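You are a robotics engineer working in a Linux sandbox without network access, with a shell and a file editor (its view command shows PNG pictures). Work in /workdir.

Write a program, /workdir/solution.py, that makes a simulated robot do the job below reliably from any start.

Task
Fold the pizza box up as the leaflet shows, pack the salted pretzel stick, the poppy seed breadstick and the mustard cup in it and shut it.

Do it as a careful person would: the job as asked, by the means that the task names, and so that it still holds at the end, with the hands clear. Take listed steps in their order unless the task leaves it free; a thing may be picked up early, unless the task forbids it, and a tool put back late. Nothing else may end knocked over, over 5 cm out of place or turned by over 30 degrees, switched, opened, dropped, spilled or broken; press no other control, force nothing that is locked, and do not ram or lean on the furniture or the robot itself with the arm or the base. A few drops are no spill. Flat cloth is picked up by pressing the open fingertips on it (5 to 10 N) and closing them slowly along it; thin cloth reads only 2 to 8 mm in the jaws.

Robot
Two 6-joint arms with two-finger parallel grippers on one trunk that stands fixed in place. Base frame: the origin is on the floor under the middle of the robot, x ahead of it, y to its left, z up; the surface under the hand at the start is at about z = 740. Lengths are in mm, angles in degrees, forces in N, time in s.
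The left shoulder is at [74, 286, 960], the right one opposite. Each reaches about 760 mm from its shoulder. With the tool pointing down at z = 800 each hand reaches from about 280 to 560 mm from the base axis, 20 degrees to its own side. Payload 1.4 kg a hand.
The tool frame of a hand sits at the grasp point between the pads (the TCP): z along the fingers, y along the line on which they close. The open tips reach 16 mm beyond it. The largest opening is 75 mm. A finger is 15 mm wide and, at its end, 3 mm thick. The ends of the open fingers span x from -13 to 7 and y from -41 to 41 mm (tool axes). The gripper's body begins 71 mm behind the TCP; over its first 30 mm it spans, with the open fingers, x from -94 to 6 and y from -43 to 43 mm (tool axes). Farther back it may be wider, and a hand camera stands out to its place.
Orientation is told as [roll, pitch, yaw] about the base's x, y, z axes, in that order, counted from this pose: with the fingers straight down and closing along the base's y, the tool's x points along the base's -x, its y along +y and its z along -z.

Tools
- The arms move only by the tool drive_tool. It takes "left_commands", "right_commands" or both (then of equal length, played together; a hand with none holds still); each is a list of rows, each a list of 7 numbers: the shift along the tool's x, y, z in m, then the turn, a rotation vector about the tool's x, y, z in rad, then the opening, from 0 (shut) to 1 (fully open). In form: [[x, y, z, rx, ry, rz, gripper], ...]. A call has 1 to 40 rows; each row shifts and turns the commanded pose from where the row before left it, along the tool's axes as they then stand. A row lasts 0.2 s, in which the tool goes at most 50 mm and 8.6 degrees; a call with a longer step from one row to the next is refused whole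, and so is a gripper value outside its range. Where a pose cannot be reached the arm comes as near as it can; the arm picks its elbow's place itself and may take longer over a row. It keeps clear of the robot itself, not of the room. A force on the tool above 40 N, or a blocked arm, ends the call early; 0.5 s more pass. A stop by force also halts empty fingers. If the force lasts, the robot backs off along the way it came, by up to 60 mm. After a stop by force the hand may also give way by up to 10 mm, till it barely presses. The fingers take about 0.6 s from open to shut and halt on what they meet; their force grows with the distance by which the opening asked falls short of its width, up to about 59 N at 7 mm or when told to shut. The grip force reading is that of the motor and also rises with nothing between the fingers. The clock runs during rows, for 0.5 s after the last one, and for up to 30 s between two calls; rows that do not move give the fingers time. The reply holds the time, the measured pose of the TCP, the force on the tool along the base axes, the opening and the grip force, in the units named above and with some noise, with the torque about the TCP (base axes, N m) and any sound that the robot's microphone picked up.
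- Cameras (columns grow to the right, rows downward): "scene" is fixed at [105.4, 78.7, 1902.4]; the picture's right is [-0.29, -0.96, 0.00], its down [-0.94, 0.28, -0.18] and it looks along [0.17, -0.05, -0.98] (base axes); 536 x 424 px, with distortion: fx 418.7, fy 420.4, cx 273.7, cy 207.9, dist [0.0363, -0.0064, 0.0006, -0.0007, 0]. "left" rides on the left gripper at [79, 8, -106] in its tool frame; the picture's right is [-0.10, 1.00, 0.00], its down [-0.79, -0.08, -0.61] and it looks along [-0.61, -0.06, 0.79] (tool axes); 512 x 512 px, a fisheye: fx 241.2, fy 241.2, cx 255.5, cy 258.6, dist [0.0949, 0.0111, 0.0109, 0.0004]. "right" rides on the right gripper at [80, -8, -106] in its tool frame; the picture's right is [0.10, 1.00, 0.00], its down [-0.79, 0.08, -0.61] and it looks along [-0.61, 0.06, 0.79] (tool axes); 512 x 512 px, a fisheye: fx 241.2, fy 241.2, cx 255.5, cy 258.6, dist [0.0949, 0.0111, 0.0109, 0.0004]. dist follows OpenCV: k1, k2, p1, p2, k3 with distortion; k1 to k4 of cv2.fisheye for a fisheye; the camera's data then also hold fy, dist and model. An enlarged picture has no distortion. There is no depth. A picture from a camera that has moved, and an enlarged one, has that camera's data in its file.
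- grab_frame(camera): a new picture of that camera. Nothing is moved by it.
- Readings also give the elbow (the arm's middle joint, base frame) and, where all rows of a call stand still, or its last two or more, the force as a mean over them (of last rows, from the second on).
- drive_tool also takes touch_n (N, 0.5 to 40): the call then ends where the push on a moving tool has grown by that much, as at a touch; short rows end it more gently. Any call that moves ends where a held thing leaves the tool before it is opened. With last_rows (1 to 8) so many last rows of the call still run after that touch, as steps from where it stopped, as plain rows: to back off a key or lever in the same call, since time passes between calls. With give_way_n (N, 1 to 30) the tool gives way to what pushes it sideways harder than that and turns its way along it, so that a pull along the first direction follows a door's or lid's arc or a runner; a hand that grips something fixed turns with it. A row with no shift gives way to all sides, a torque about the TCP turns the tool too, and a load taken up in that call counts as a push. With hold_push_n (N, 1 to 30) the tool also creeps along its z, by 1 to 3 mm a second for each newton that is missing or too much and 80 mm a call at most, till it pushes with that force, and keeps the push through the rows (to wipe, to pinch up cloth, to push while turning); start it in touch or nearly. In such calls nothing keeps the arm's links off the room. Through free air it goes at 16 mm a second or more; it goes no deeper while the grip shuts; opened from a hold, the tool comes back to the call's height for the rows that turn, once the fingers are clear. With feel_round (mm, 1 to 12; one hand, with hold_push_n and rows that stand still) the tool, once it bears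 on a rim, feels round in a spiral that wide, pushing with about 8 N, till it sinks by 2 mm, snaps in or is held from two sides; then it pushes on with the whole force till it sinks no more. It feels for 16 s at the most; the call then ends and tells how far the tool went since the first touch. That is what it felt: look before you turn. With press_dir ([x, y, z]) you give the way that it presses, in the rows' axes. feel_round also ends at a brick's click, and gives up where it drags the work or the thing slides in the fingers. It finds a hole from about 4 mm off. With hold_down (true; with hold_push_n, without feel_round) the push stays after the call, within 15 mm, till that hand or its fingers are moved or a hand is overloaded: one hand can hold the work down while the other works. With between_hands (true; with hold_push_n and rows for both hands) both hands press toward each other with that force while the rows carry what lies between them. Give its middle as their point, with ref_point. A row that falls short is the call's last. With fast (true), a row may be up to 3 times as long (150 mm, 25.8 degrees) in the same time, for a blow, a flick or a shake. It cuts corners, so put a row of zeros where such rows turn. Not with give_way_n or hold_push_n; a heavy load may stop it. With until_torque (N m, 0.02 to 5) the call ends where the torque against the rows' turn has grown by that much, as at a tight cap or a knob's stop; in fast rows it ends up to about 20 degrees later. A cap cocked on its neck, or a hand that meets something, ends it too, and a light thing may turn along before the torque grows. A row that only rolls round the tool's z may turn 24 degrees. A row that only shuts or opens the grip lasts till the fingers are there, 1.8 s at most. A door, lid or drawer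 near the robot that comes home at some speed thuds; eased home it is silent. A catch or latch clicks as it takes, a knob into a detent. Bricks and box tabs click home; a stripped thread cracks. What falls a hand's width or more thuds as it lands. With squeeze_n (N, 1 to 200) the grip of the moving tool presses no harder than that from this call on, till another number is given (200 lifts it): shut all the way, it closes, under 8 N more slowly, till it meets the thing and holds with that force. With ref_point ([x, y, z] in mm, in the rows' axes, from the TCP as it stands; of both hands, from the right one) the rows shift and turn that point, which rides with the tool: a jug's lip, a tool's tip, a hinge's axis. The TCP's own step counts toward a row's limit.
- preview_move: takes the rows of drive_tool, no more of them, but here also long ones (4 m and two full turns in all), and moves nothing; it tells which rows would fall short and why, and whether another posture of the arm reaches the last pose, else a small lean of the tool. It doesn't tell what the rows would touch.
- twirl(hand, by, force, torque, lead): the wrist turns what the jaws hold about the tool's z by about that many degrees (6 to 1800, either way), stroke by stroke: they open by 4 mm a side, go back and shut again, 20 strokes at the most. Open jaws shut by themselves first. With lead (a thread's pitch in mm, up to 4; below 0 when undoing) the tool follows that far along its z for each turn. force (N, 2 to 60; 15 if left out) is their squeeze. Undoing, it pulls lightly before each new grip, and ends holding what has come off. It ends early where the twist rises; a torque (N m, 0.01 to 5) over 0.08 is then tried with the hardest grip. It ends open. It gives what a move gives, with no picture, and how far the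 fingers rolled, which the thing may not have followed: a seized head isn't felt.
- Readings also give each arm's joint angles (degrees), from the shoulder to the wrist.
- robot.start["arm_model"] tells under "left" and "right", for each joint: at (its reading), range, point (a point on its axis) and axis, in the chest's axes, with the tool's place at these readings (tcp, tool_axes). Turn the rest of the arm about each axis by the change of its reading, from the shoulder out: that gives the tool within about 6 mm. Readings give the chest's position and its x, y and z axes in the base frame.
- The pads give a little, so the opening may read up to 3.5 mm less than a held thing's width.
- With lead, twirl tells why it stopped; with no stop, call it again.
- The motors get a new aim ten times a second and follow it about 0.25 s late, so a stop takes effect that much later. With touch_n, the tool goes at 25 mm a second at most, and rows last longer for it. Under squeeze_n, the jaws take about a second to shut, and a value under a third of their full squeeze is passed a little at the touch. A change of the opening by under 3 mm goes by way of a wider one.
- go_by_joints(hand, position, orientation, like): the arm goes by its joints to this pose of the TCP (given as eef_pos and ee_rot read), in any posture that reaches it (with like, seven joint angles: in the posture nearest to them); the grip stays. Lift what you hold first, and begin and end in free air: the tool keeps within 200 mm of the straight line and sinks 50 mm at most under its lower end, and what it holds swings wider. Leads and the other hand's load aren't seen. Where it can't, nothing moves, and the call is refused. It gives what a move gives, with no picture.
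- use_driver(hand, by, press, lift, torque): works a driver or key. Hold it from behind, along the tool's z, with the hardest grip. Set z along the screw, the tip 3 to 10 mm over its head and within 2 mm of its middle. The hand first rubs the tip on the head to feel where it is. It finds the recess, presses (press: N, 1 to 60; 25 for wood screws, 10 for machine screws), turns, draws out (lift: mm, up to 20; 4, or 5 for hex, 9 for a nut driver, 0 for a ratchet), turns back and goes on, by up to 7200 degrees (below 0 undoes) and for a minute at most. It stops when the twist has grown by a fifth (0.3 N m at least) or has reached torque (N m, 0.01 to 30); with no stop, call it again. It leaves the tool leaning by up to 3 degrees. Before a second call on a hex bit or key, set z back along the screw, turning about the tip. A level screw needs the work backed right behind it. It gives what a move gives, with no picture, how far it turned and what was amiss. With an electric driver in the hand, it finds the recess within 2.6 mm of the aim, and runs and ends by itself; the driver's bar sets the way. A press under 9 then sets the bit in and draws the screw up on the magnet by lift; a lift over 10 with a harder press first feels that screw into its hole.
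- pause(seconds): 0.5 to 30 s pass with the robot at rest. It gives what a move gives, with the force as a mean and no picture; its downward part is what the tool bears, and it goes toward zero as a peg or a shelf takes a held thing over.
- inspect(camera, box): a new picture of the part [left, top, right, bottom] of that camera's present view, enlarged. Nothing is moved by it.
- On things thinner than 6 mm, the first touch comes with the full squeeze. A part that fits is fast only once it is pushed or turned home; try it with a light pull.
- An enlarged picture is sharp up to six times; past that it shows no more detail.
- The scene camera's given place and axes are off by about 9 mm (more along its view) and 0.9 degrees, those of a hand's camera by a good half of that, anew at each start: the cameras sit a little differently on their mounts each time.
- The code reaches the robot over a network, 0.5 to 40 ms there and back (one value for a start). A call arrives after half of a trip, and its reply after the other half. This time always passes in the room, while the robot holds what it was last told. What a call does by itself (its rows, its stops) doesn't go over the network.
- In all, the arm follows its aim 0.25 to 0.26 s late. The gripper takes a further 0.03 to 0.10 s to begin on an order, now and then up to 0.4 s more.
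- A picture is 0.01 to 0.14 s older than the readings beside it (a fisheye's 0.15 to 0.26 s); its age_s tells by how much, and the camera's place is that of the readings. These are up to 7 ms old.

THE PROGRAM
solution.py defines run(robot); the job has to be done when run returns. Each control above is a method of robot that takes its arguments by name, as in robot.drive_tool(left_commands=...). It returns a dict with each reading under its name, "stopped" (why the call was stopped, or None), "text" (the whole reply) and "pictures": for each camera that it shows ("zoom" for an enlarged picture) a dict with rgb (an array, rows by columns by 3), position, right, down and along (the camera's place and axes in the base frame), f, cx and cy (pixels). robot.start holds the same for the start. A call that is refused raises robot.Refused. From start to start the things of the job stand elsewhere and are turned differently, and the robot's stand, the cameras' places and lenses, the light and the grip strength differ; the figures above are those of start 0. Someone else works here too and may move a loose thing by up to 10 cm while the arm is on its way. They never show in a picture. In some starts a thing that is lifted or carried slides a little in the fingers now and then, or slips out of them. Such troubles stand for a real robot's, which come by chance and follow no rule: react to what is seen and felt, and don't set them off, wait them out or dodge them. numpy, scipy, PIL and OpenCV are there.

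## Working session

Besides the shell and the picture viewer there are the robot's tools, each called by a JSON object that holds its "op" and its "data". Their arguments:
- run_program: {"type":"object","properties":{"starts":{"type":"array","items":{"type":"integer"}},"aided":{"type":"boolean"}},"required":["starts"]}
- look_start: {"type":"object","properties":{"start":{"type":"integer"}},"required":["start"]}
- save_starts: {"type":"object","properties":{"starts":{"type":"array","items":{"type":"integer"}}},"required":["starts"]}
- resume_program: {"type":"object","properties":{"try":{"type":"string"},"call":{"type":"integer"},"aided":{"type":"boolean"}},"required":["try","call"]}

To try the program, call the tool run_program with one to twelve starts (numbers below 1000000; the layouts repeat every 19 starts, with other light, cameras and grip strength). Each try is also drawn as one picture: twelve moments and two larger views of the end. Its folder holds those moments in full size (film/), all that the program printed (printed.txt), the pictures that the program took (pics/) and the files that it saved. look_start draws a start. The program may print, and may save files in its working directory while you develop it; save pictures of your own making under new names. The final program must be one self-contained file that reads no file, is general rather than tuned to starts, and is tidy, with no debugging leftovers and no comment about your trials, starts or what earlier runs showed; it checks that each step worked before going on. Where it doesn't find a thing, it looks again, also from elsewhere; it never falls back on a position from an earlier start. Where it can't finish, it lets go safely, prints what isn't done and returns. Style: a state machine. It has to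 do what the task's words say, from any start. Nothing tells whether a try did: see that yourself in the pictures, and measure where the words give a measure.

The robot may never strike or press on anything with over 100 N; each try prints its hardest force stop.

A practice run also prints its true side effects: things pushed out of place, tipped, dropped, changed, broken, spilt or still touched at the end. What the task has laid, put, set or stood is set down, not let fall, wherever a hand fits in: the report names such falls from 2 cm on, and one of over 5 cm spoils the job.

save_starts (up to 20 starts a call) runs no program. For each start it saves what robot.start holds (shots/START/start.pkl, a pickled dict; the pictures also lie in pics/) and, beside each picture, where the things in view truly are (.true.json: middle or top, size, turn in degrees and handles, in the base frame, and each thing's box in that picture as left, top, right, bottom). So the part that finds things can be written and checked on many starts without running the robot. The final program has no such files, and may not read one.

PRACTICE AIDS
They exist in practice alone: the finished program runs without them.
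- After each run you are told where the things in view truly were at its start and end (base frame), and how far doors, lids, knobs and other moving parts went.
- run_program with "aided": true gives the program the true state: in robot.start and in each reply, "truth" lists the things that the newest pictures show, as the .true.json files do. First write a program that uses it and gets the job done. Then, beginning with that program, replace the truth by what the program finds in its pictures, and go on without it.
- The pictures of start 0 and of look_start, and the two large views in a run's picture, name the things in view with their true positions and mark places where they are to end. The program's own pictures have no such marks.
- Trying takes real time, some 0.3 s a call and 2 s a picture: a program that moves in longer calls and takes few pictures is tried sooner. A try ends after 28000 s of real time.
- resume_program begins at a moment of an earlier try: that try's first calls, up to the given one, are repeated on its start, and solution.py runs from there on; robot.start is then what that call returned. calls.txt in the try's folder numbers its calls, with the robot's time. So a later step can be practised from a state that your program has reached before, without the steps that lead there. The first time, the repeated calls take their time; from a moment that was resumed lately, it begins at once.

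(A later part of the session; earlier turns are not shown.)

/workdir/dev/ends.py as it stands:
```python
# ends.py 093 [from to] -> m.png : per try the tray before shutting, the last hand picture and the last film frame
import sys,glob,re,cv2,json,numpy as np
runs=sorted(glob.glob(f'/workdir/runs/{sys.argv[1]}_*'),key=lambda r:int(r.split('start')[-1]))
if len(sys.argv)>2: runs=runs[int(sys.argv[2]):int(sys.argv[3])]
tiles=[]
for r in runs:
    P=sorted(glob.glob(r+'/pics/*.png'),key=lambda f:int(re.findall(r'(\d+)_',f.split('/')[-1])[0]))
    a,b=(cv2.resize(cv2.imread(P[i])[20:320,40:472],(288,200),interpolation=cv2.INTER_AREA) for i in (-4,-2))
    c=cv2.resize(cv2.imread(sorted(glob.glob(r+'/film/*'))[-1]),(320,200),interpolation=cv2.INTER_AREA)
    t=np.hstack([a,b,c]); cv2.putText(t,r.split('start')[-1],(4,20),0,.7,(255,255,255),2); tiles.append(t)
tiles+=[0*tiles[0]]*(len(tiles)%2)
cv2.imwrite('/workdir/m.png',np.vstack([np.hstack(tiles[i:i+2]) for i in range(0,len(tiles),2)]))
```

{"op": "run_program", "data": {"starts": [148,149,150,151,152,153,154,155,156,157]}}

```text
start 148: the program ran to its end; ended at 815 s after 645 calls; force stops 0; side effects: none; picture: runs/131_start148/film.png
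truly, at the start (base frame, mm): pizza box middle [506.0, 108.0, 741.0], turned 180.0 degrees; salted pretzel stick middle [477.0, -492.0, 766.0], turned 171.0 degrees; pizza box inside top [506.0, 106.0, 743.0], turned 180.0 degrees; poppy seed breadstick middle [491.0, -424.0, 766.0], turned 166.0 degrees; mustard cup middle [382.0, 333.0, 755.0], turned -12.0 degrees; pizza box right side middle [384.0, 108.0, 741.0], turned to 0.0 degrees (shut 90.0, open 0.0); pizza box right back ear middle [384.0, -18.0, 741.0], turned to 0.0 degrees (shut 90.0, open 0.0); pizza box right front ear middle [384.0, 236.0, 741.0], turned to -0.0 degrees (shut 90.0, open 0.0); white serving board middle [484.0, -458.0, 746.0], turned 79.0 degrees; pizza box back wall middle [506.0, -19.0, 741.0], turned to -0.0 degrees (shut 90.0, open 0.0); pizza box front wall middle [506.0, 235.0, 741.0], turned to -0.0 degrees (shut 90.0, open 0.0); pizza box wall top middle [506.0, 264.0, 741.0], turned to -0.0 degrees (shut 90.0, open 0.0); pizza box right lid wing middle [393.0, -144.0, 741.0], turned to 0.0 degrees (shut 90.0, open 0.0); pizza box inner wall middle [506.0, 293.0, 741.0], turned to 0.0 degrees (shut 90.0, open 0.0); pizza box lid middle [505.0, -141.0, 741.0], turned to 0.0 degrees (shut 90.0, open 0.0); pizza box left side middle [628.0, 108.0, 741.0], turned to 0.0 degrees (shut 90.0, open 0.0)
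truly, at the end (base frame, mm): pizza box middle [384.0, 57.0, 741.0], turned -175.0 degrees; pizza box inside top [384.0, 56.0, 743.0], turned -175.0 degrees; white serving board middle [484.0, -458.0, 746.0], turned 79.0 degrees; pizza box wall top middle [375.0, 155.0, 793.0], turned to 87.1 degrees (shut 90.0, open 0.0); pizza box front wall middle [374.0, 159.0, 767.0], turned to 89.4 degrees (shut 90.0, open 0.0); pizza box inner wall middle [375.0, 152.0, 768.0], turned to 92.1 degrees (shut 90.0, open 0.0)
truly, parts that move: pizza box right side turns from 90 (shut) to 0 (open) degrees: 0 at the start, 0 to 135.7 on the way, 89.6 at the end; pizza box right back ear turns from 90 (shut) to 0 (open) degrees: 0 at the start, -2.5 to 153.1 on the way, 89.6 at the end; pizza box right front ear turns from 90 (shut) to 0 (open) degrees: -0 at the start, -2.5 to 140.1 on the way, 89.6 at the end; pizza box back wall turns from 90 (shut) to 0 (open) degrees: -0 at the start, -3.4 to 90.5 on the way, 87.6 at the end; pizza box front wall turns from 90 (shut) to 0 (open) degrees: -0 at the start, -0 to 92.9 on the way, 89.4 at the end; pizza box wall top turns from 90 (shut) to 0 (open) degrees: -0 at the start, -0 to 97.1 on the way, 87.1 at the end; pizza box right lid wing turns from 90 (shut) to 0 (open) degrees: 0 at the start, -0.5 to 150.1 on the way, 88.3 at the end; pizza box inner wall turns from 90 (shut) to 0 (open) degrees: 0 at the start, 0 to 109.6 on the way, 92.1 at the end

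start 149: the program ran to its end; ended at 847 s after 660 calls; force stops 0; side effects: none; picture: runs/131_start149/film.png
truly, at the start (base frame, mm): pizza box middle [516.0, -12.0, 741.0], turned 22.0 degrees; salted pretzel stick middle [536.0, -335.0, 766.0], turned -44.0 degrees; pizza box inside top [515.0, -10.0, 743.0], turned 22.0 degrees; poppy seed breadstick middle [485.0, -383.0, 766.0], turned -49.0 degrees; mustard cup middle [573.0, 496.0, 755.0], turned 165.0 degrees; pizza box left back ear middle [355.0, 60.0, 741.0], turned to 0.0 degrees (shut 90.0, open 0.0); pizza box left lid wing middle [317.0, 181.0, 741.0], turned to 0.0 degrees (shut 90.0, open 0.0); pizza box back wall middle [468.0, 106.0, 741.0], turned to -0.0 degrees (shut 90.0, open 0.0); pizza box left side middle [402.0, -58.0, 741.0], turned to 0.0 degrees (shut 90.0, open 0.0); pizza box lid middle [423.0, 219.0, 741.0], turned to 0.0 degrees (shut 90.0, open 0.0); pizza box lid flap middle [379.0, 328.0, 741.0], turned to 0.0 degrees (shut 90.0, open 0.0); pizza box right back ear middle [582.0, 151.0, 741.0], turned to 0.0 degrees (shut 90.0, open 0.0); pizza box right lid wing middle [526.0, 264.0, 741.0], turned to 0.0 degrees (shut 90.0, open 0.0); pizza box left front ear middle [450.0, -176.0, 741.0], turned to -0.0 degrees (shut 90.0, open 0.0); pizza box right side middle [629.0, 34.0, 741.0], turned to 0.0 degrees (shut 90.0, open 0.0); white serving board middle [510.0, -359.0, 746.0], turned -136.0 degrees
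truly, at the end (base frame, mm): pizza box middle [374.0, -54.0, 741.0], turned -4.0 degrees; pizza box inside top [374.0, -52.0, 743.0], turned -4.0 degrees; white serving board middle [510.0, -359.0, 746.0], turned -136.0 degrees; pizza box wall top middle [367.0, -152.0, 793.0], turned to 90.1 degrees (shut 90.0, open 0.0); pizza box front wall middle [367.0, -155.0, 767.0], turned to 89.4 degrees (shut 90.0, open 0.0); pizza box inner wall middle [367.0, -148.0, 767.0], turned to 89.1 degrees (shut 90.0, open 0.0); pizza box lid flap middle [367.0, -144.0, 771.0], turned to 87.1 degrees (shut 90.0, open 0.0)
truly, parts that move: pizza box left back ear turns from 90 (shut) to 0 (open) degrees: 0 at the start, -3.6 to 157.1 on the way, 89.4 at the end; pizza box left lid wing turns from 90 (shut) to 0 (open) degrees: 0 at the start, 0 to 149.5 on the way, 88.1 at the end; pizza box back wall turns from 90 (shut) to 0 (open) degrees: -0 at the start, -3.4 to 90.6 on the way, 87.5 at the end; pizza box left side turns from 90 (shut) to 0 (open) degrees: 0 at the start, 0 to 136.3 on the way, 89.3 at the end; pizza box lid turns from 90 (shut) to 0 (open) degrees: 0 at the start, -1.9 to 92.6 on the way, 92.6 at the end; pizza box lid flap turns from 90 (shut) to 0 (open) degrees: 0 at the start, -19.4 to 120.4 on the way, 87.1 at the end; pizza box right back ear turns from 90 (shut) to 0 (open) degrees: 0 at the start, -5.7 to 162.7 on the way, 89.4 at the end; pizza box right lid wing turns from 90 (shut) to 0 (open) degrees: 0 at the start, -0.4 to 150 on the way, 88.1 at the end

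start 150: the program ran to its end; ended at 803 s after 611 calls; force stops 0; side effects: none; picture: runs/131_start150/film.png
truly, at the start (base frame, mm): pizza box middle [421.0, 33.0, 741.0], turned 168.0 degrees; salted pretzel stick middle [307.0, -532.0, 766.0], turned 152.0 degrees; pizza box inside top [420.0, 32.0, 743.0], turned 168.0 degrees; poppy seed breadstick middle [342.0, -471.0, 766.0], turned 147.0 degrees; mustard cup middle [348.0, 276.0, 755.0], turned 34.0 degrees; pizza box lid flap middle [343.0, -325.0, 741.0], turned to 0.0 degrees (shut 90.0, open 0.0); pizza box lid middle [368.0, -210.0, 741.0], turned to 0.0 degrees (shut 90.0, open 0.0); pizza box right side middle [301.0, 59.0, 741.0], turned to 0.0 degrees (shut 90.0, open 0.0); pizza box left lid wing middle [477.0, -238.0, 741.0], turned to 0.0 degrees (shut 90.0, open 0.0); pizza box right lid wing middle [258.0, -190.0, 741.0], turned to 0.0 degrees (shut 90.0, open 0.0); white serving board middle [325.0, -502.0, 746.0], turned 60.0 degrees; pizza box right front ear middle [328.0, 184.0, 741.0], turned to -0.0 degrees (shut 90.0, open 0.0); pizza box right back ear middle [275.0, -65.0, 741.0], turned to 0.0 degrees (shut 90.0, open 0.0); pizza box front wall middle [448.0, 158.0, 741.0], turned to -0.0 degrees (shut 90.0, open 0.0); pizza box back wall middle [394.0, -91.0, 741.0], turned to -0.0 degrees (shut 90.0, open 0.0); pizza box wall top middle [454.0, 186.0, 741.0], turned to -0.0 degrees (shut 90.0, open 0.0)
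truly, at the end (base frame, mm): pizza box middle [390.0, 60.0, 741.0], turned -175.0 degrees; pizza box inside top [390.0, 59.0, 743.0], turned -175.0 degrees; white serving board middle [325.0, -502.0, 746.0], turned 60.0 degrees; pizza box wall top middle [382.0, 159.0, 793.0], turned to 85.5 degrees (shut 90.0, open 0.0); pizza box front wall middle [382.0, 162.0, 767.0], turned to 89.5 degrees (shut 90.0, open 0.0); pizza box inner wall middle [382.0, 155.0, 768.0], turned to 93.8 degrees (shut 90.0, open 0.0)
truly, parts that move: pizza box lid flap turns from 90 (shut) to 0 (open) degrees: 0 at the start, -22.9 to 120.2 on the way, 85.4 at the end; pizza box lid turns from 90 (shut) to 0 (open) degrees: 0 at the start, -2 to 94.4 on the way, 94.3 at the end; pizza box right side turns from 90 (shut) to 0 (open) degrees: 0 at the start, 0 to 136.1 on the way, 89.6 at the end; pizza box left lid wing turns from 90 (shut) to 0 (open) degrees: 0 at the start, 0 to 151.5 on the way, 88.5 at the end; pizza box right lid wing turns from 90 (shut) to 0 (open) degrees: 0 at the start, -0.4 to 149.6 on the way, 88.2 at the end; pizza box right front ear turns from 90 (shut) to 0 (open) degrees: -0 at the start, -3.2 to 140.4 on the way, 89.6 at the end; pizza box right back ear turns from 90 (shut) to 0 (open) degrees: 0 at the start, -3.2 to 152.8 on the way, 89.5 at the end; pizza box front wall turns from 90 (shut) to 0 (open) degrees: -0 at the start, -0 to 92.7 on the way, 89.5 at the end

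start 151: the program ran to its end; ended at 773 s after 601 calls; force stops 0; side effects: none; picture: runs/131_start151/film.png
truly, at the start (base frame, mm): pizza box middle [414.0, -17.0, 741.0], turned 6.0 degrees; salted pretzel stick middle [548.0, -458.0, 766.0], turned 154.0 degrees; pizza box inside top [413.0, -15.0, 743.0], turned 6.0 degrees; poppy seed breadstick middle [581.0, -396.0, 766.0], turned 149.0 degrees; mustard cup middle [546.0, 460.0, 755.0], turned -28.0 degrees; pizza box left back ear middle [279.0, 97.0, 741.0], turned to 0.0 degrees (shut 90.0, open 0.0); pizza box back wall middle [401.0, 110.0, 741.0], turned to -0.0 degrees (shut 90.0, open 0.0); pizza box left side middle [292.0, -29.0, 741.0], turned to 0.0 degrees (shut 90.0, open 0.0); pizza box left lid wing middle [276.0, 224.0, 741.0], turned to 0.0 degrees (shut 90.0, open 0.0); pizza box lid middle [388.0, 231.0, 741.0], turned to 0.0 degrees (shut 90.0, open 0.0); pizza box right back ear middle [522.0, 122.0, 741.0], turned to 0.0 degrees (shut 90.0, open 0.0); pizza box right lid wing middle [500.0, 246.0, 741.0], turned to 0.0 degrees (shut 90.0, open 0.0); pizza box right side middle [535.0, -4.0, 741.0], turned to 0.0 degrees (shut 90.0, open 0.0); pizza box left front ear middle [305.0, -156.0, 741.0], turned to -0.0 degrees (shut 90.0, open 0.0); pizza box lid flap middle [376.0, 348.0, 741.0], turned to 0.0 degrees (shut 90.0, open 0.0); pizza box front wall middle [426.0, -143.0, 741.0], turned to -0.0 degrees (shut 90.0, open 0.0)
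truly, at the end (base frame, mm): pizza box middle [385.0, -55.0, 741.0], turned -4.0 degrees; pizza box inside top [385.0, -53.0, 743.0], turned -4.0 degrees; pizza box wall top middle [379.0, -153.0, 793.0], turned to 87.5 degrees (shut 90.0, open 0.0); white serving board middle [565.0, -427.0, 746.0], turned 62.0 degrees; pizza box front wall middle [378.0, -157.0, 767.0], turned to 89.4 degrees (shut 90.0, open 0.0); pizza box inner wall middle [379.0, -149.0, 768.0], turned to 91.8 degrees (shut 90.0, open 0.0); pizza box lid flap middle [379.0, -145.0, 771.0], turned to 86.9 degrees (shut 90.0, open 0.0)
truly, parts that move: pizza box left back ear turns from 90 (shut) to 0 (open) degrees: 0 at the start, -3.2 to 155.5 on the way, 89.5 at the end; pizza box back wall turns from 90 (shut) to 0 (open) degrees: -0 at the start, -3.4 to 90.5 on the way, 87.5 at the end; pizza box left side turns from 90 (shut) to 0 (open) degrees: 0 at the start, 0 to 136.1 on the way, 89.3 at the end; pizza box left lid wing turns from 90 (shut) to 0 (open) degrees: 0 at the start, 0 to 150.2 on the way, 88.3 at the end; pizza box lid turns from 90 (shut) to 0 (open) degrees: 0 at the start, -2.2 to 92.7 on the way, 92.7 at the end; pizza box right back ear turns from 90 (shut) to 0 (open) degrees: 0 at the start, -11 to 162.9 on the way, 89.5 at the end; pizza box right lid wing turns from 90 (shut) to 0 (open) degrees: 0 at the start, -0.4 to 150.4 on the way, 88.3 at the end; pizza box right side turns from 90 (shut) to 0 (open) degrees: 0 at the start, 0 to 139.9 on the way, 89.3 at the end

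start 152: the program ran to its end; ended at 825 s after 640 calls; force stops 0; side effects: none; picture: runs/131_start152/film.png
truly, at the start (base frame, mm): pizza box middle [384.0, -91.0, 741.0], turned -15.0 degrees; salted pretzel stick middle [490.0, -443.0, 766.0], turned -85.0 degrees; pizza box inside top [385.0, -89.0, 743.0], turned -15.0 degrees; poppy seed breadstick middle [420.0, -447.0, 766.0], turned -90.0 degrees; mustard cup middle [281.0, 421.0, 755.0], turned -100.0 degrees; pizza box left back ear middle [298.0, 62.0, 741.0], turned to 0.0 degrees (shut 90.0, open 0.0); pizza box left side middle [266.0, -60.0, 741.0], turned to 0.0 degrees (shut 90.0, open 0.0); pizza box back wall middle [416.0, 32.0, 741.0], turned to -0.0 degrees (shut 90.0, open 0.0); pizza box left lid wing middle [340.0, 182.0, 741.0], turned to 0.0 degrees (shut 90.0, open 0.0); pizza box lid middle [447.0, 150.0, 741.0], turned to 0.0 degrees (shut 90.0, open 0.0); pizza box left front ear middle [234.0, -184.0, 741.0], turned to -0.0 degrees (shut 90.0, open 0.0); white serving board middle [455.0, -445.0, 746.0], turned -177.0 degrees; pizza box front wall middle [352.0, -214.0, 741.0], turned to -0.0 degrees (shut 90.0, open 0.0); pizza box right back ear middle [534.0, 1.0, 741.0], turned to 0.0 degrees (shut 90.0, open 0.0); pizza box inner wall middle [338.0, -270.0, 741.0], turned to 0.0 degrees (shut 90.0, open 0.0); pizza box right side middle [503.0, -122.0, 741.0], turned to 0.0 degrees (shut 90.0, open 0.0)
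truly, at the end (base frame, mm): pizza box middle [374.0, -53.0, 741.0], turned -4.0 degrees; pizza box inside top [374.0, -52.0, 743.0], turned -4.0 degrees; white serving board middle [455.0, -445.0, 746.0], turned -177.0 degrees; pizza box wall top middle [368.0, -152.0, 793.0], turned to 87.7 degrees (shut 90.0, open 0.0); pizza box front wall middle [368.0, -155.0, 767.0], turned to 89.4 degrees (shut 90.0, open 0.0); pizza box inner wall middle [368.0, -148.0, 768.0], turned to 91.6 degrees (shut 90.0, open 0.0)
truly, parts that move: pizza box left back ear turns from 90 (shut) to 0 (open) degrees: 0 at the start, -1.4 to 157.6 on the way, 89.5 at the end; pizza box left side turns from 90 (shut) to 0 (open) degrees: 0 at the start, 0 to 135 on the way, 89.6 at the end; pizza box back wall turns from 90 (shut) to 0 (open) degrees: -0 at the start, -3.4 to 90.6 on the way, 87.6 at the end; pizza box left lid wing turns from 90 (shut) to 0 (open) degrees: 0 at the start, -0.1 to 149.9 on the way, 88.3 at the end; pizza box lid turns from 90 (shut) to 0 (open) degrees: 0 at the start, -2 to 94.4 on the way, 94.3 at the end; pizza box left front ear turns from 90 (shut) to 0 (open) degrees: -0 at the start, -1.4 to 140.2 on the way, 89.6 at the end; pizza box front wall turns from 90 (shut) to 0 (open) degrees: -0 at the start, -0 to 91.7 on the way, 89.4 at the end; pizza box right back ear turns from 90 (shut) to 0 (open) degrees: 0 at the start, -9.4 to 162.2 on the way, 89.5 at the end

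start 153: the program ran to its end; ended at 847 s after 668 calls; force stops 0; side effects: none; picture: runs/131_start153/film.png
truly, at the start (base frame, mm): pizza box middle [328.0, -178.0, 741.0], turned 3.0 degrees; salted pretzel stick middle [377.0, -477.0, 766.0], turned 18.0 degrees; pizza box inside top [328.0, -176.0, 743.0], turned 3.0 degrees; poppy seed breadstick middle [396.0, -544.0, 766.0], turned 13.0 degrees; mustard cup middle [423.0, 388.0, 755.0], turned -149.0 degrees; pizza box back wall middle [322.0, -51.0, 741.0], turned to -0.0 degrees (shut 90.0, open 0.0); pizza box left back ear middle [201.0, -57.0, 741.0], turned to 0.0 degrees (shut 90.0, open 0.0); pizza box lid middle [317.0, 71.0, 741.0], turned to 0.0 degrees (shut 90.0, open 0.0); pizza box left lid wing middle [204.0, 69.0, 741.0], turned to 0.0 degrees (shut 90.0, open 0.0); pizza box front wall middle [335.0, -305.0, 741.0], turned to -0.0 degrees (shut 90.0, open 0.0); pizza box wall top middle [336.0, -334.0, 741.0], turned to -0.0 degrees (shut 90.0, open 0.0); pizza box left front ear middle [213.0, -311.0, 741.0], turned to -0.0 degrees (shut 90.0, open 0.0); pizza box inner wall middle [337.0, -362.0, 741.0], turned to 0.0 degrees (shut 90.0, open 0.0); pizza box right back ear middle [444.0, -45.0, 741.0], turned to 0.0 degrees (shut 90.0, open 0.0); pizza box left side middle [206.0, -184.0, 741.0], turned to 0.0 degrees (shut 90.0, open 0.0); pizza box right lid wing middle [429.0, 80.0, 741.0], turned to 0.0 degrees (shut 90.0, open 0.0)
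truly, at the end (base frame, mm): pizza box middle [395.0, -56.0, 741.0], turned -4.0 degrees; pizza box inside top [395.0, -54.0, 743.0], turned -4.0 degrees; white serving board middle [386.0, -510.0, 746.0], turned -74.0 degrees; pizza box wall top middle [387.0, -154.0, 793.0], turned to 84.9 degrees (shut 90.0, open 0.0); pizza box front wall middle [387.0, -158.0, 767.0], turned to 89.5 degrees (shut 90.0, open 0.0); pizza box inner wall middle [387.0, -150.0, 768.0], turned to 94.3 degrees (shut 90.0, open 0.0); pizza box lid flap middle [388.0, -146.0, 772.0], turned to 87.4 degrees (shut 90.0, open 0.0)
truly, parts that move: pizza box back wall turns from 90 (shut) to 0 (open) degrees: -0 at the start, -3.5 to 90.5 on the way, 87.5 at the end; pizza box left back ear turns from 90 (shut) to 0 (open) degrees: 0 at the start, -2.9 to 152.8 on the way, 89.5 at the end; pizza box lid turns from 90 (shut) to 0 (open) degrees: 0 at the start, -2 to 92.2 on the way, 92.2 at the end; pizza box left lid wing turns from 90 (shut) to 0 (open) degrees: 0 at the start, 0 to 149.1 on the way, 87.9 at the end; pizza box front wall turns from 90 (shut) to 0 (open) degrees: -0 at the start, -0 to 92.6 on the way, 89.5 at the end; pizza box wall top turns from 90 (shut) to 0 (open) degrees: -0 at the start, -0 to 97.3 on the way, 84.9 at the end; pizza box left front ear turns from 90 (shut) to 0 (open) degrees: -0 at the start, -2.9 to 140.5 on the way, 89.6 at the end; pizza box inner wall turns from 90 (shut) to 0 (open) degrees: 0 at the start, 0 to 110.3 on the way, 94.3 at the end

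start 154: the program ran to its end; ended at 805 s after 629 calls; force stops 0; side effects: none; picture: runs/131_start154/film.png
truly, at the start (base frame, mm): pizza box middle [516.0, -2.0, 741.0], turned 11.0 degrees; salted pretzel stick middle [402.0, -337.0, 766.0], turned 35.0 degrees; pizza box inside top [515.0, -1.0, 743.0], turned 11.0 degrees; poppy seed breadstick middle [440.0, -396.0, 766.0], turned 30.0 degrees; mustard cup middle [508.0, 462.0, 755.0], turned -117.0 degrees; pizza box left back ear middle [372.0, 100.0, 741.0], turned to 0.0 degrees (shut 90.0, open 0.0); pizza box left side middle [395.0, -25.0, 741.0], turned to 0.0 degrees (shut 90.0, open 0.0); pizza box left lid wing middle [359.0, 225.0, 741.0], turned to 0.0 degrees (shut 90.0, open 0.0); pizza box back wall middle [492.0, 123.0, 741.0], turned to -0.0 degrees (shut 90.0, open 0.0); pizza box lid middle [470.0, 243.0, 741.0], turned to 0.0 degrees (shut 90.0, open 0.0); white serving board middle [421.0, -367.0, 746.0], turned -57.0 degrees; pizza box left front ear middle [419.0, -150.0, 741.0], turned to -0.0 degrees (shut 90.0, open 0.0); pizza box right back ear middle [612.0, 145.0, 741.0], turned to 0.0 degrees (shut 90.0, open 0.0); pizza box lid flap middle [448.0, 358.0, 741.0], turned to 0.0 degrees (shut 90.0, open 0.0); pizza box front wall middle [539.0, -128.0, 741.0], turned to -0.0 degrees (shut 90.0, open 0.0); pizza box right lid wing middle [579.0, 267.0, 741.0], turned to 0.0 degrees (shut 90.0, open 0.0)
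truly, at the end (base frame, mm): pizza box middle [375.0, -59.0, 741.0], turned -5.0 degrees; pizza box inside top [376.0, -57.0, 743.0], turned -5.0 degrees; white serving board middle [421.0, -367.0, 746.0], turned -57.0 degrees; pizza box wall top middle [367.0, -157.0, 793.0], turned to 83.2 degrees (shut 90.0, open 0.0); pizza box front wall middle [367.0, -161.0, 767.0], turned to 89.5 degrees (shut 90.0, open 0.0); pizza box inner wall middle [368.0, -153.0, 768.0], turned to 96.0 degrees (shut 90.0, open 0.0)
truly, parts that move: pizza box left back ear turns from 90 (shut) to 0 (open) degrees: 0 at the start, -4.4 to 154.7 on the way, 89.5 at the end; pizza box left side turns from 90 (shut) to 0 (open) degrees: 0 at the start, 0 to 136.7 on the way, 89.6 at the end; pizza box left lid wing turns from 90 (shut) to 0 (open) degrees: 0 at the start, 0 to 149.9 on the way, 88.4 at the end; pizza box back wall turns from 90 (shut) to 0 (open) degrees: -0 at the start, -3.5 to 90.5 on the way, 87.6 at the end; pizza box lid turns from 90 (shut) to 0 (open) degrees: 0 at the start, -2.1 to 94.4 on the way, 94.3 at the end; pizza box left front ear turns from 90 (shut) to 0 (open) degrees: -0 at the start, -4.4 to 138.7 on the way, 89.6 at the end; pizza box right back ear turns from 90 (shut) to 0 (open) degrees: 0 at the start, -6.2 to 160.1 on the way, 89.6 at the end; pizza box lid flap turns from 90 (shut) to 0 (open) degrees: 0 at the start, -22.3 to 119.4 on the way, 85.5 at the end

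start 155: the program ran to its end; ended at 735 s after 592 calls; force stops 0; side effects: none; picture: runs/131_start155/film.png
truly, at the start (base frame, mm): pizza box middle [342.0, -55.0, 741.0], turned 10.0 degrees; salted pretzel stick middle [351.0, -489.0, 766.0], turned -177.0 degrees; pizza box inside top [342.0, -53.0, 743.0], turned 10.0 degrees; poppy seed breadstick middle [349.0, -419.0, 766.0], turned 178.0 degrees; mustard cup middle [303.0, 441.0, 755.0], turned -153.0 degrees; pizza box left back ear middle [200.0, 49.0, 741.0], turned to 0.0 degrees (shut 90.0, open 0.0); pizza box back wall middle [320.0, 71.0, 741.0], turned to -0.0 degrees (shut 90.0, open 0.0); pizza box left side middle [222.0, -76.0, 741.0], turned to 0.0 degrees (shut 90.0, open 0.0); pizza box inner wall middle [374.0, -236.0, 741.0], turned to 0.0 degrees (shut 90.0, open 0.0); pizza box wall top middle [369.0, -209.0, 741.0], turned to -0.0 degrees (shut 90.0, open 0.0); pizza box left front ear middle [244.0, -201.0, 741.0], turned to -0.0 degrees (shut 90.0, open 0.0); pizza box front wall middle [364.0, -180.0, 741.0], turned to -0.0 degrees (shut 90.0, open 0.0); pizza box left lid wing middle [188.0, 175.0, 741.0], turned to 0.0 degrees (shut 90.0, open 0.0); pizza box lid middle [299.0, 191.0, 741.0], turned to 0.0 degrees (shut 90.0, open 0.0); white serving board middle [350.0, -454.0, 746.0], turned 91.0 degrees; pizza box right back ear middle [440.0, 91.0, 741.0], turned to 0.0 degrees (shut 90.0, open 0.0)
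truly, at the end (base frame, mm): pizza box middle [371.0, -48.0, 741.0], turned -3.0 degrees; pizza box inside top [371.0, -47.0, 743.0], turned -3.0 degrees; white serving board middle [350.0, -454.0, 746.0], turned 91.0 degrees; pizza box wall top middle [367.0, -147.0, 793.0], turned to 87.7 degrees (shut 90.0, open 0.0); pizza box front wall middle [367.0, -150.0, 767.0], turned to 89.4 degrees (shut 90.0, open 0.0); pizza box inner wall middle [367.0, -143.0, 768.0], turned to 91.5 degrees (shut 90.0, open 0.0); pizza box lid flap middle [367.0, -139.0, 771.0], turned to 87.2 degrees (shut 90.0, open 0.0)
truly, parts that move: pizza box left back ear turns from 90 (shut) to 0 (open) degrees: 0 at the start, -2.8 to 155 on the way, 89.5 at the end; pizza box back wall turns from 90 (shut) to 0 (open) degrees: -0 at the start, -3.4 to 90.5 on the way, 87.5 at the end; pizza box left side turns from 90 (shut) to 0 (open) degrees: 0 at the start, 0 to 135.9 on the way, 89.3 at the end; pizza box inner wall turns from 90 (shut) to 0 (open) degrees: 0 at the start, 0 to 109.7 on the way, 91.5 at the end; pizza box wall top turns from 90 (shut) to 0 (open) degrees: -0 at the start, -0 to 97.1 on the way, 87.7 at the end; pizza box left front ear turns from 90 (shut) to 0 (open) degrees: -0 at the start, -2.8 to 140.9 on the way, 89.6 at the end; pizza box front wall turns from 90 (shut) to 0 (open) degrees: -0 at the start, -0 to 92.7 on the way, 89.4 at the end; pizza box left lid wing turns from 90 (shut) to 0 (open) degrees: 0 at the start, 0 to 150.5 on the way, 88.3 at the end

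start 156: the program ran to its end; ended at 796 s after 617 calls; force stops 0; side effects: none; picture: runs/131_start156/film.png
truly, at the start (base frame, mm): pizza box middle [390.0, -101.0, 741.0], turned 3.0 degrees; salted pretzel stick middle [427.0, -523.0, 766.0], turned -149.0 degrees; pizza box inside top [390.0, -100.0, 743.0], turned 3.0 degrees; poppy seed breadstick middle [393.0, -461.0, 766.0], turned -154.0 degrees; mustard cup middle [472.0, 352.0, 755.0], turned 97.0 degrees; pizza box inner wall middle [400.0, -286.0, 741.0], turned to 0.0 degrees (shut 90.0, open 0.0); pizza box wall top middle [399.0, -257.0, 741.0], turned to -0.0 degrees (shut 90.0, open 0.0); pizza box front wall middle [397.0, -228.0, 741.0], turned to -0.0 degrees (shut 90.0, open 0.0); pizza box left front ear middle [275.0, -235.0, 741.0], turned to -0.0 degrees (shut 90.0, open 0.0); pizza box left back ear middle [262.0, 19.0, 741.0], turned to 0.0 degrees (shut 90.0, open 0.0); pizza box back wall middle [383.0, 26.0, 741.0], turned to -0.0 degrees (shut 90.0, open 0.0); pizza box left lid wing middle [265.0, 145.0, 741.0], turned to 0.0 degrees (shut 90.0, open 0.0); pizza box left side middle [268.0, -108.0, 741.0], turned to 0.0 degrees (shut 90.0, open 0.0); pizza box right front ear middle [519.0, -222.0, 741.0], turned to -0.0 degrees (shut 90.0, open 0.0); pizza box lid middle [377.0, 148.0, 741.0], turned to 0.0 degrees (shut 90.0, open 0.0); white serving board middle [410.0, -492.0, 746.0], turned 119.0 degrees
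truly, at the end (base frame, mm): pizza box middle [386.0, -54.0, 741.0], turned -4.0 degrees; pizza box inside top [386.0, -52.0, 743.0], turned -4.0 degrees; white serving board middle [410.0, -492.0, 746.0], turned 119.0 degrees; pizza box wall top middle [380.0, -152.0, 793.0], turned to 86.1 degrees (shut 90.0, open 0.0); pizza box front wall middle [379.0, -155.0, 767.0], turned to 89.5 degrees (shut 90.0, open 0.0); pizza box inner wall middle [380.0, -148.0, 768.0], turned to 93.1 degrees (shut 90.0, open 0.0); pizza box lid flap middle [380.0, -144.0, 771.0], turned to 87.1 degrees (shut 90.0, open 0.0)
truly, parts that move: pizza box inner wall turns from 90 (shut) to 0 (open) degrees: 0 at the start, 0 to 109.6 on the way, 93.1 at the end; pizza box wall top turns from 90 (shut) to 0 (open) degrees: -0 at the start, -0 to 97.5 on the way, 86.1 at the end; pizza box front wall turns from 90 (shut) to 0 (open) degrees: -0 at the start, -0 to 92.9 on the way, 89.5 at the end; pizza box left front ear turns from 90 (shut) to 0 (open) degrees: -0 at the start, -2.5 to 138.1 on the way, 89.6 at the end; pizza box left back ear turns from 90 (shut) to 0 (open) degrees: 0 at the start, -2.5 to 151.8 on the way, 89.5 at the end; pizza box back wall turns from 90 (shut) to 0 (open) degrees: -0 at the start, -3.5 to 90.5 on the way, 87.5 at the end; pizza box left lid wing turns from 90 (shut) to 0 (open) degrees: 0 at the start, 0 to 147.9 on the way, 87.9 at the end; pizza box left side turns from 90 (shut) to 0 (open) degrees: 0 at the start, 0 to 135.7 on the way, 89.3 at the end

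start 157: the program ran to its end; ended at 789 s after 621 calls; force stops 0; side effects: none; picture: runs/131_start157/film.png
truly, at the start (base frame, mm): pizza box middle [478.0, -25.0, 741.0], turned -26.0 degrees; salted pretzel stick middle [498.0, -445.0, 766.0], turned -164.0 degrees; pizza box inside top [479.0, -23.0, 743.0], turned -26.0 degrees; poppy seed breadstick middle [481.0, -377.0, 766.0], turned -169.0 degrees; mustard cup middle [523.0, 475.0, 755.0], turned 107.0 degrees; pizza box inner wall middle [397.0, -191.0, 741.0], turned to 0.0 degrees (shut 90.0, open 0.0); pizza box wall top middle [410.0, -165.0, 741.0], turned to -0.0 degrees (shut 90.0, open 0.0); pizza box front wall middle [423.0, -139.0, 741.0], turned to -0.0 degrees (shut 90.0, open 0.0); pizza box left front ear middle [313.0, -86.0, 741.0], turned to -0.0 degrees (shut 90.0, open 0.0); pizza box right front ear middle [532.0, -193.0, 741.0], turned to -0.0 degrees (shut 90.0, open 0.0); pizza box left side middle [369.0, 29.0, 741.0], turned to 0.0 degrees (shut 90.0, open 0.0); pizza box left back ear middle [425.0, 143.0, 741.0], turned to 0.0 degrees (shut 90.0, open 0.0); pizza box right side middle [588.0, -79.0, 741.0], turned to 0.0 degrees (shut 90.0, open 0.0); white serving board middle [489.0, -411.0, 746.0], turned 104.0 degrees; pizza box back wall middle [534.0, 89.0, 741.0], turned to -0.0 degrees (shut 90.0, open 0.0); pizza box left lid wing middle [489.0, 251.0, 741.0], turned to 0.0 degrees (shut 90.0, open 0.0)
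truly, at the end (base frame, mm): pizza box middle [369.0, -61.0, 741.0], turned -4.0 degrees; pizza box inside top [369.0, -59.0, 743.0], turned -4.0 degrees; white serving board middle [489.0, -411.0, 746.0], turned 104.0 degrees; pizza box wall top middle [361.0, -159.0, 793.0], turned to 90.2 degrees (shut 90.0, open 0.0); pizza box front wall middle [361.0, -162.0, 767.0], turned to 89.4 degrees (shut 90.0, open 0.0); pizza box inner wall middle [362.0, -155.0, 767.0], turned to 89.1 degrees (shut 90.0, open 0.0); pizza box lid flap middle [362.0, -151.0, 769.0], turned to 86.5 degrees (shut 90.0, open 0.0)
truly, parts that move: pizza box inner wall turns from 90 (shut) to 0 (open) degrees: 0 at the start, 0 to 110.5 on the way, 89.1 at the end; pizza box wall top turns from 90 (shut) to 0 (open) degrees: -0 at the start, -0 to 98.1 on the way, 90.2 at the end; pizza box front wall turns from 90 (shut) to 0 (open) degrees: -0 at the start, -0 to 92.5 on the way, 89.4 at the end; pizza box left front ear turns from 90 (shut) to 0 (open) degrees: -0 at the start, -3.9 to 141.6 on the way, 89.6 at the end; pizza box right front ear turns from 90 (shut) to 0 (open) degrees: -0 at the start, -6.9 to 144.7 on the way, 89.6 at the end; pizza box left side turns from 90 (shut) to 0 (open) degrees: 0 at the start, 0 to 136.4 on the way, 89.4 at the end; pizza box left back ear turns from 90 (shut) to 0 (open) degrees: 0 at the start, -3.8 to 152.9 on the way, 89.4 at the end; pizza box right side turns from 90 (shut) to 0 (open) degrees: 0 at the start, 0 to 137.9 on the way, 89.4 at the end
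```

```bash
cd /workdir && cmp solution.py solution_131.py && echo same && python3 dev/ends.py 131; ls -la m.png; wc solution.py
```

```text
same
-rw-r--r-- 1 agent agent 2437234 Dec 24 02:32 m.png
 1911 11188 90972 solution.py
```

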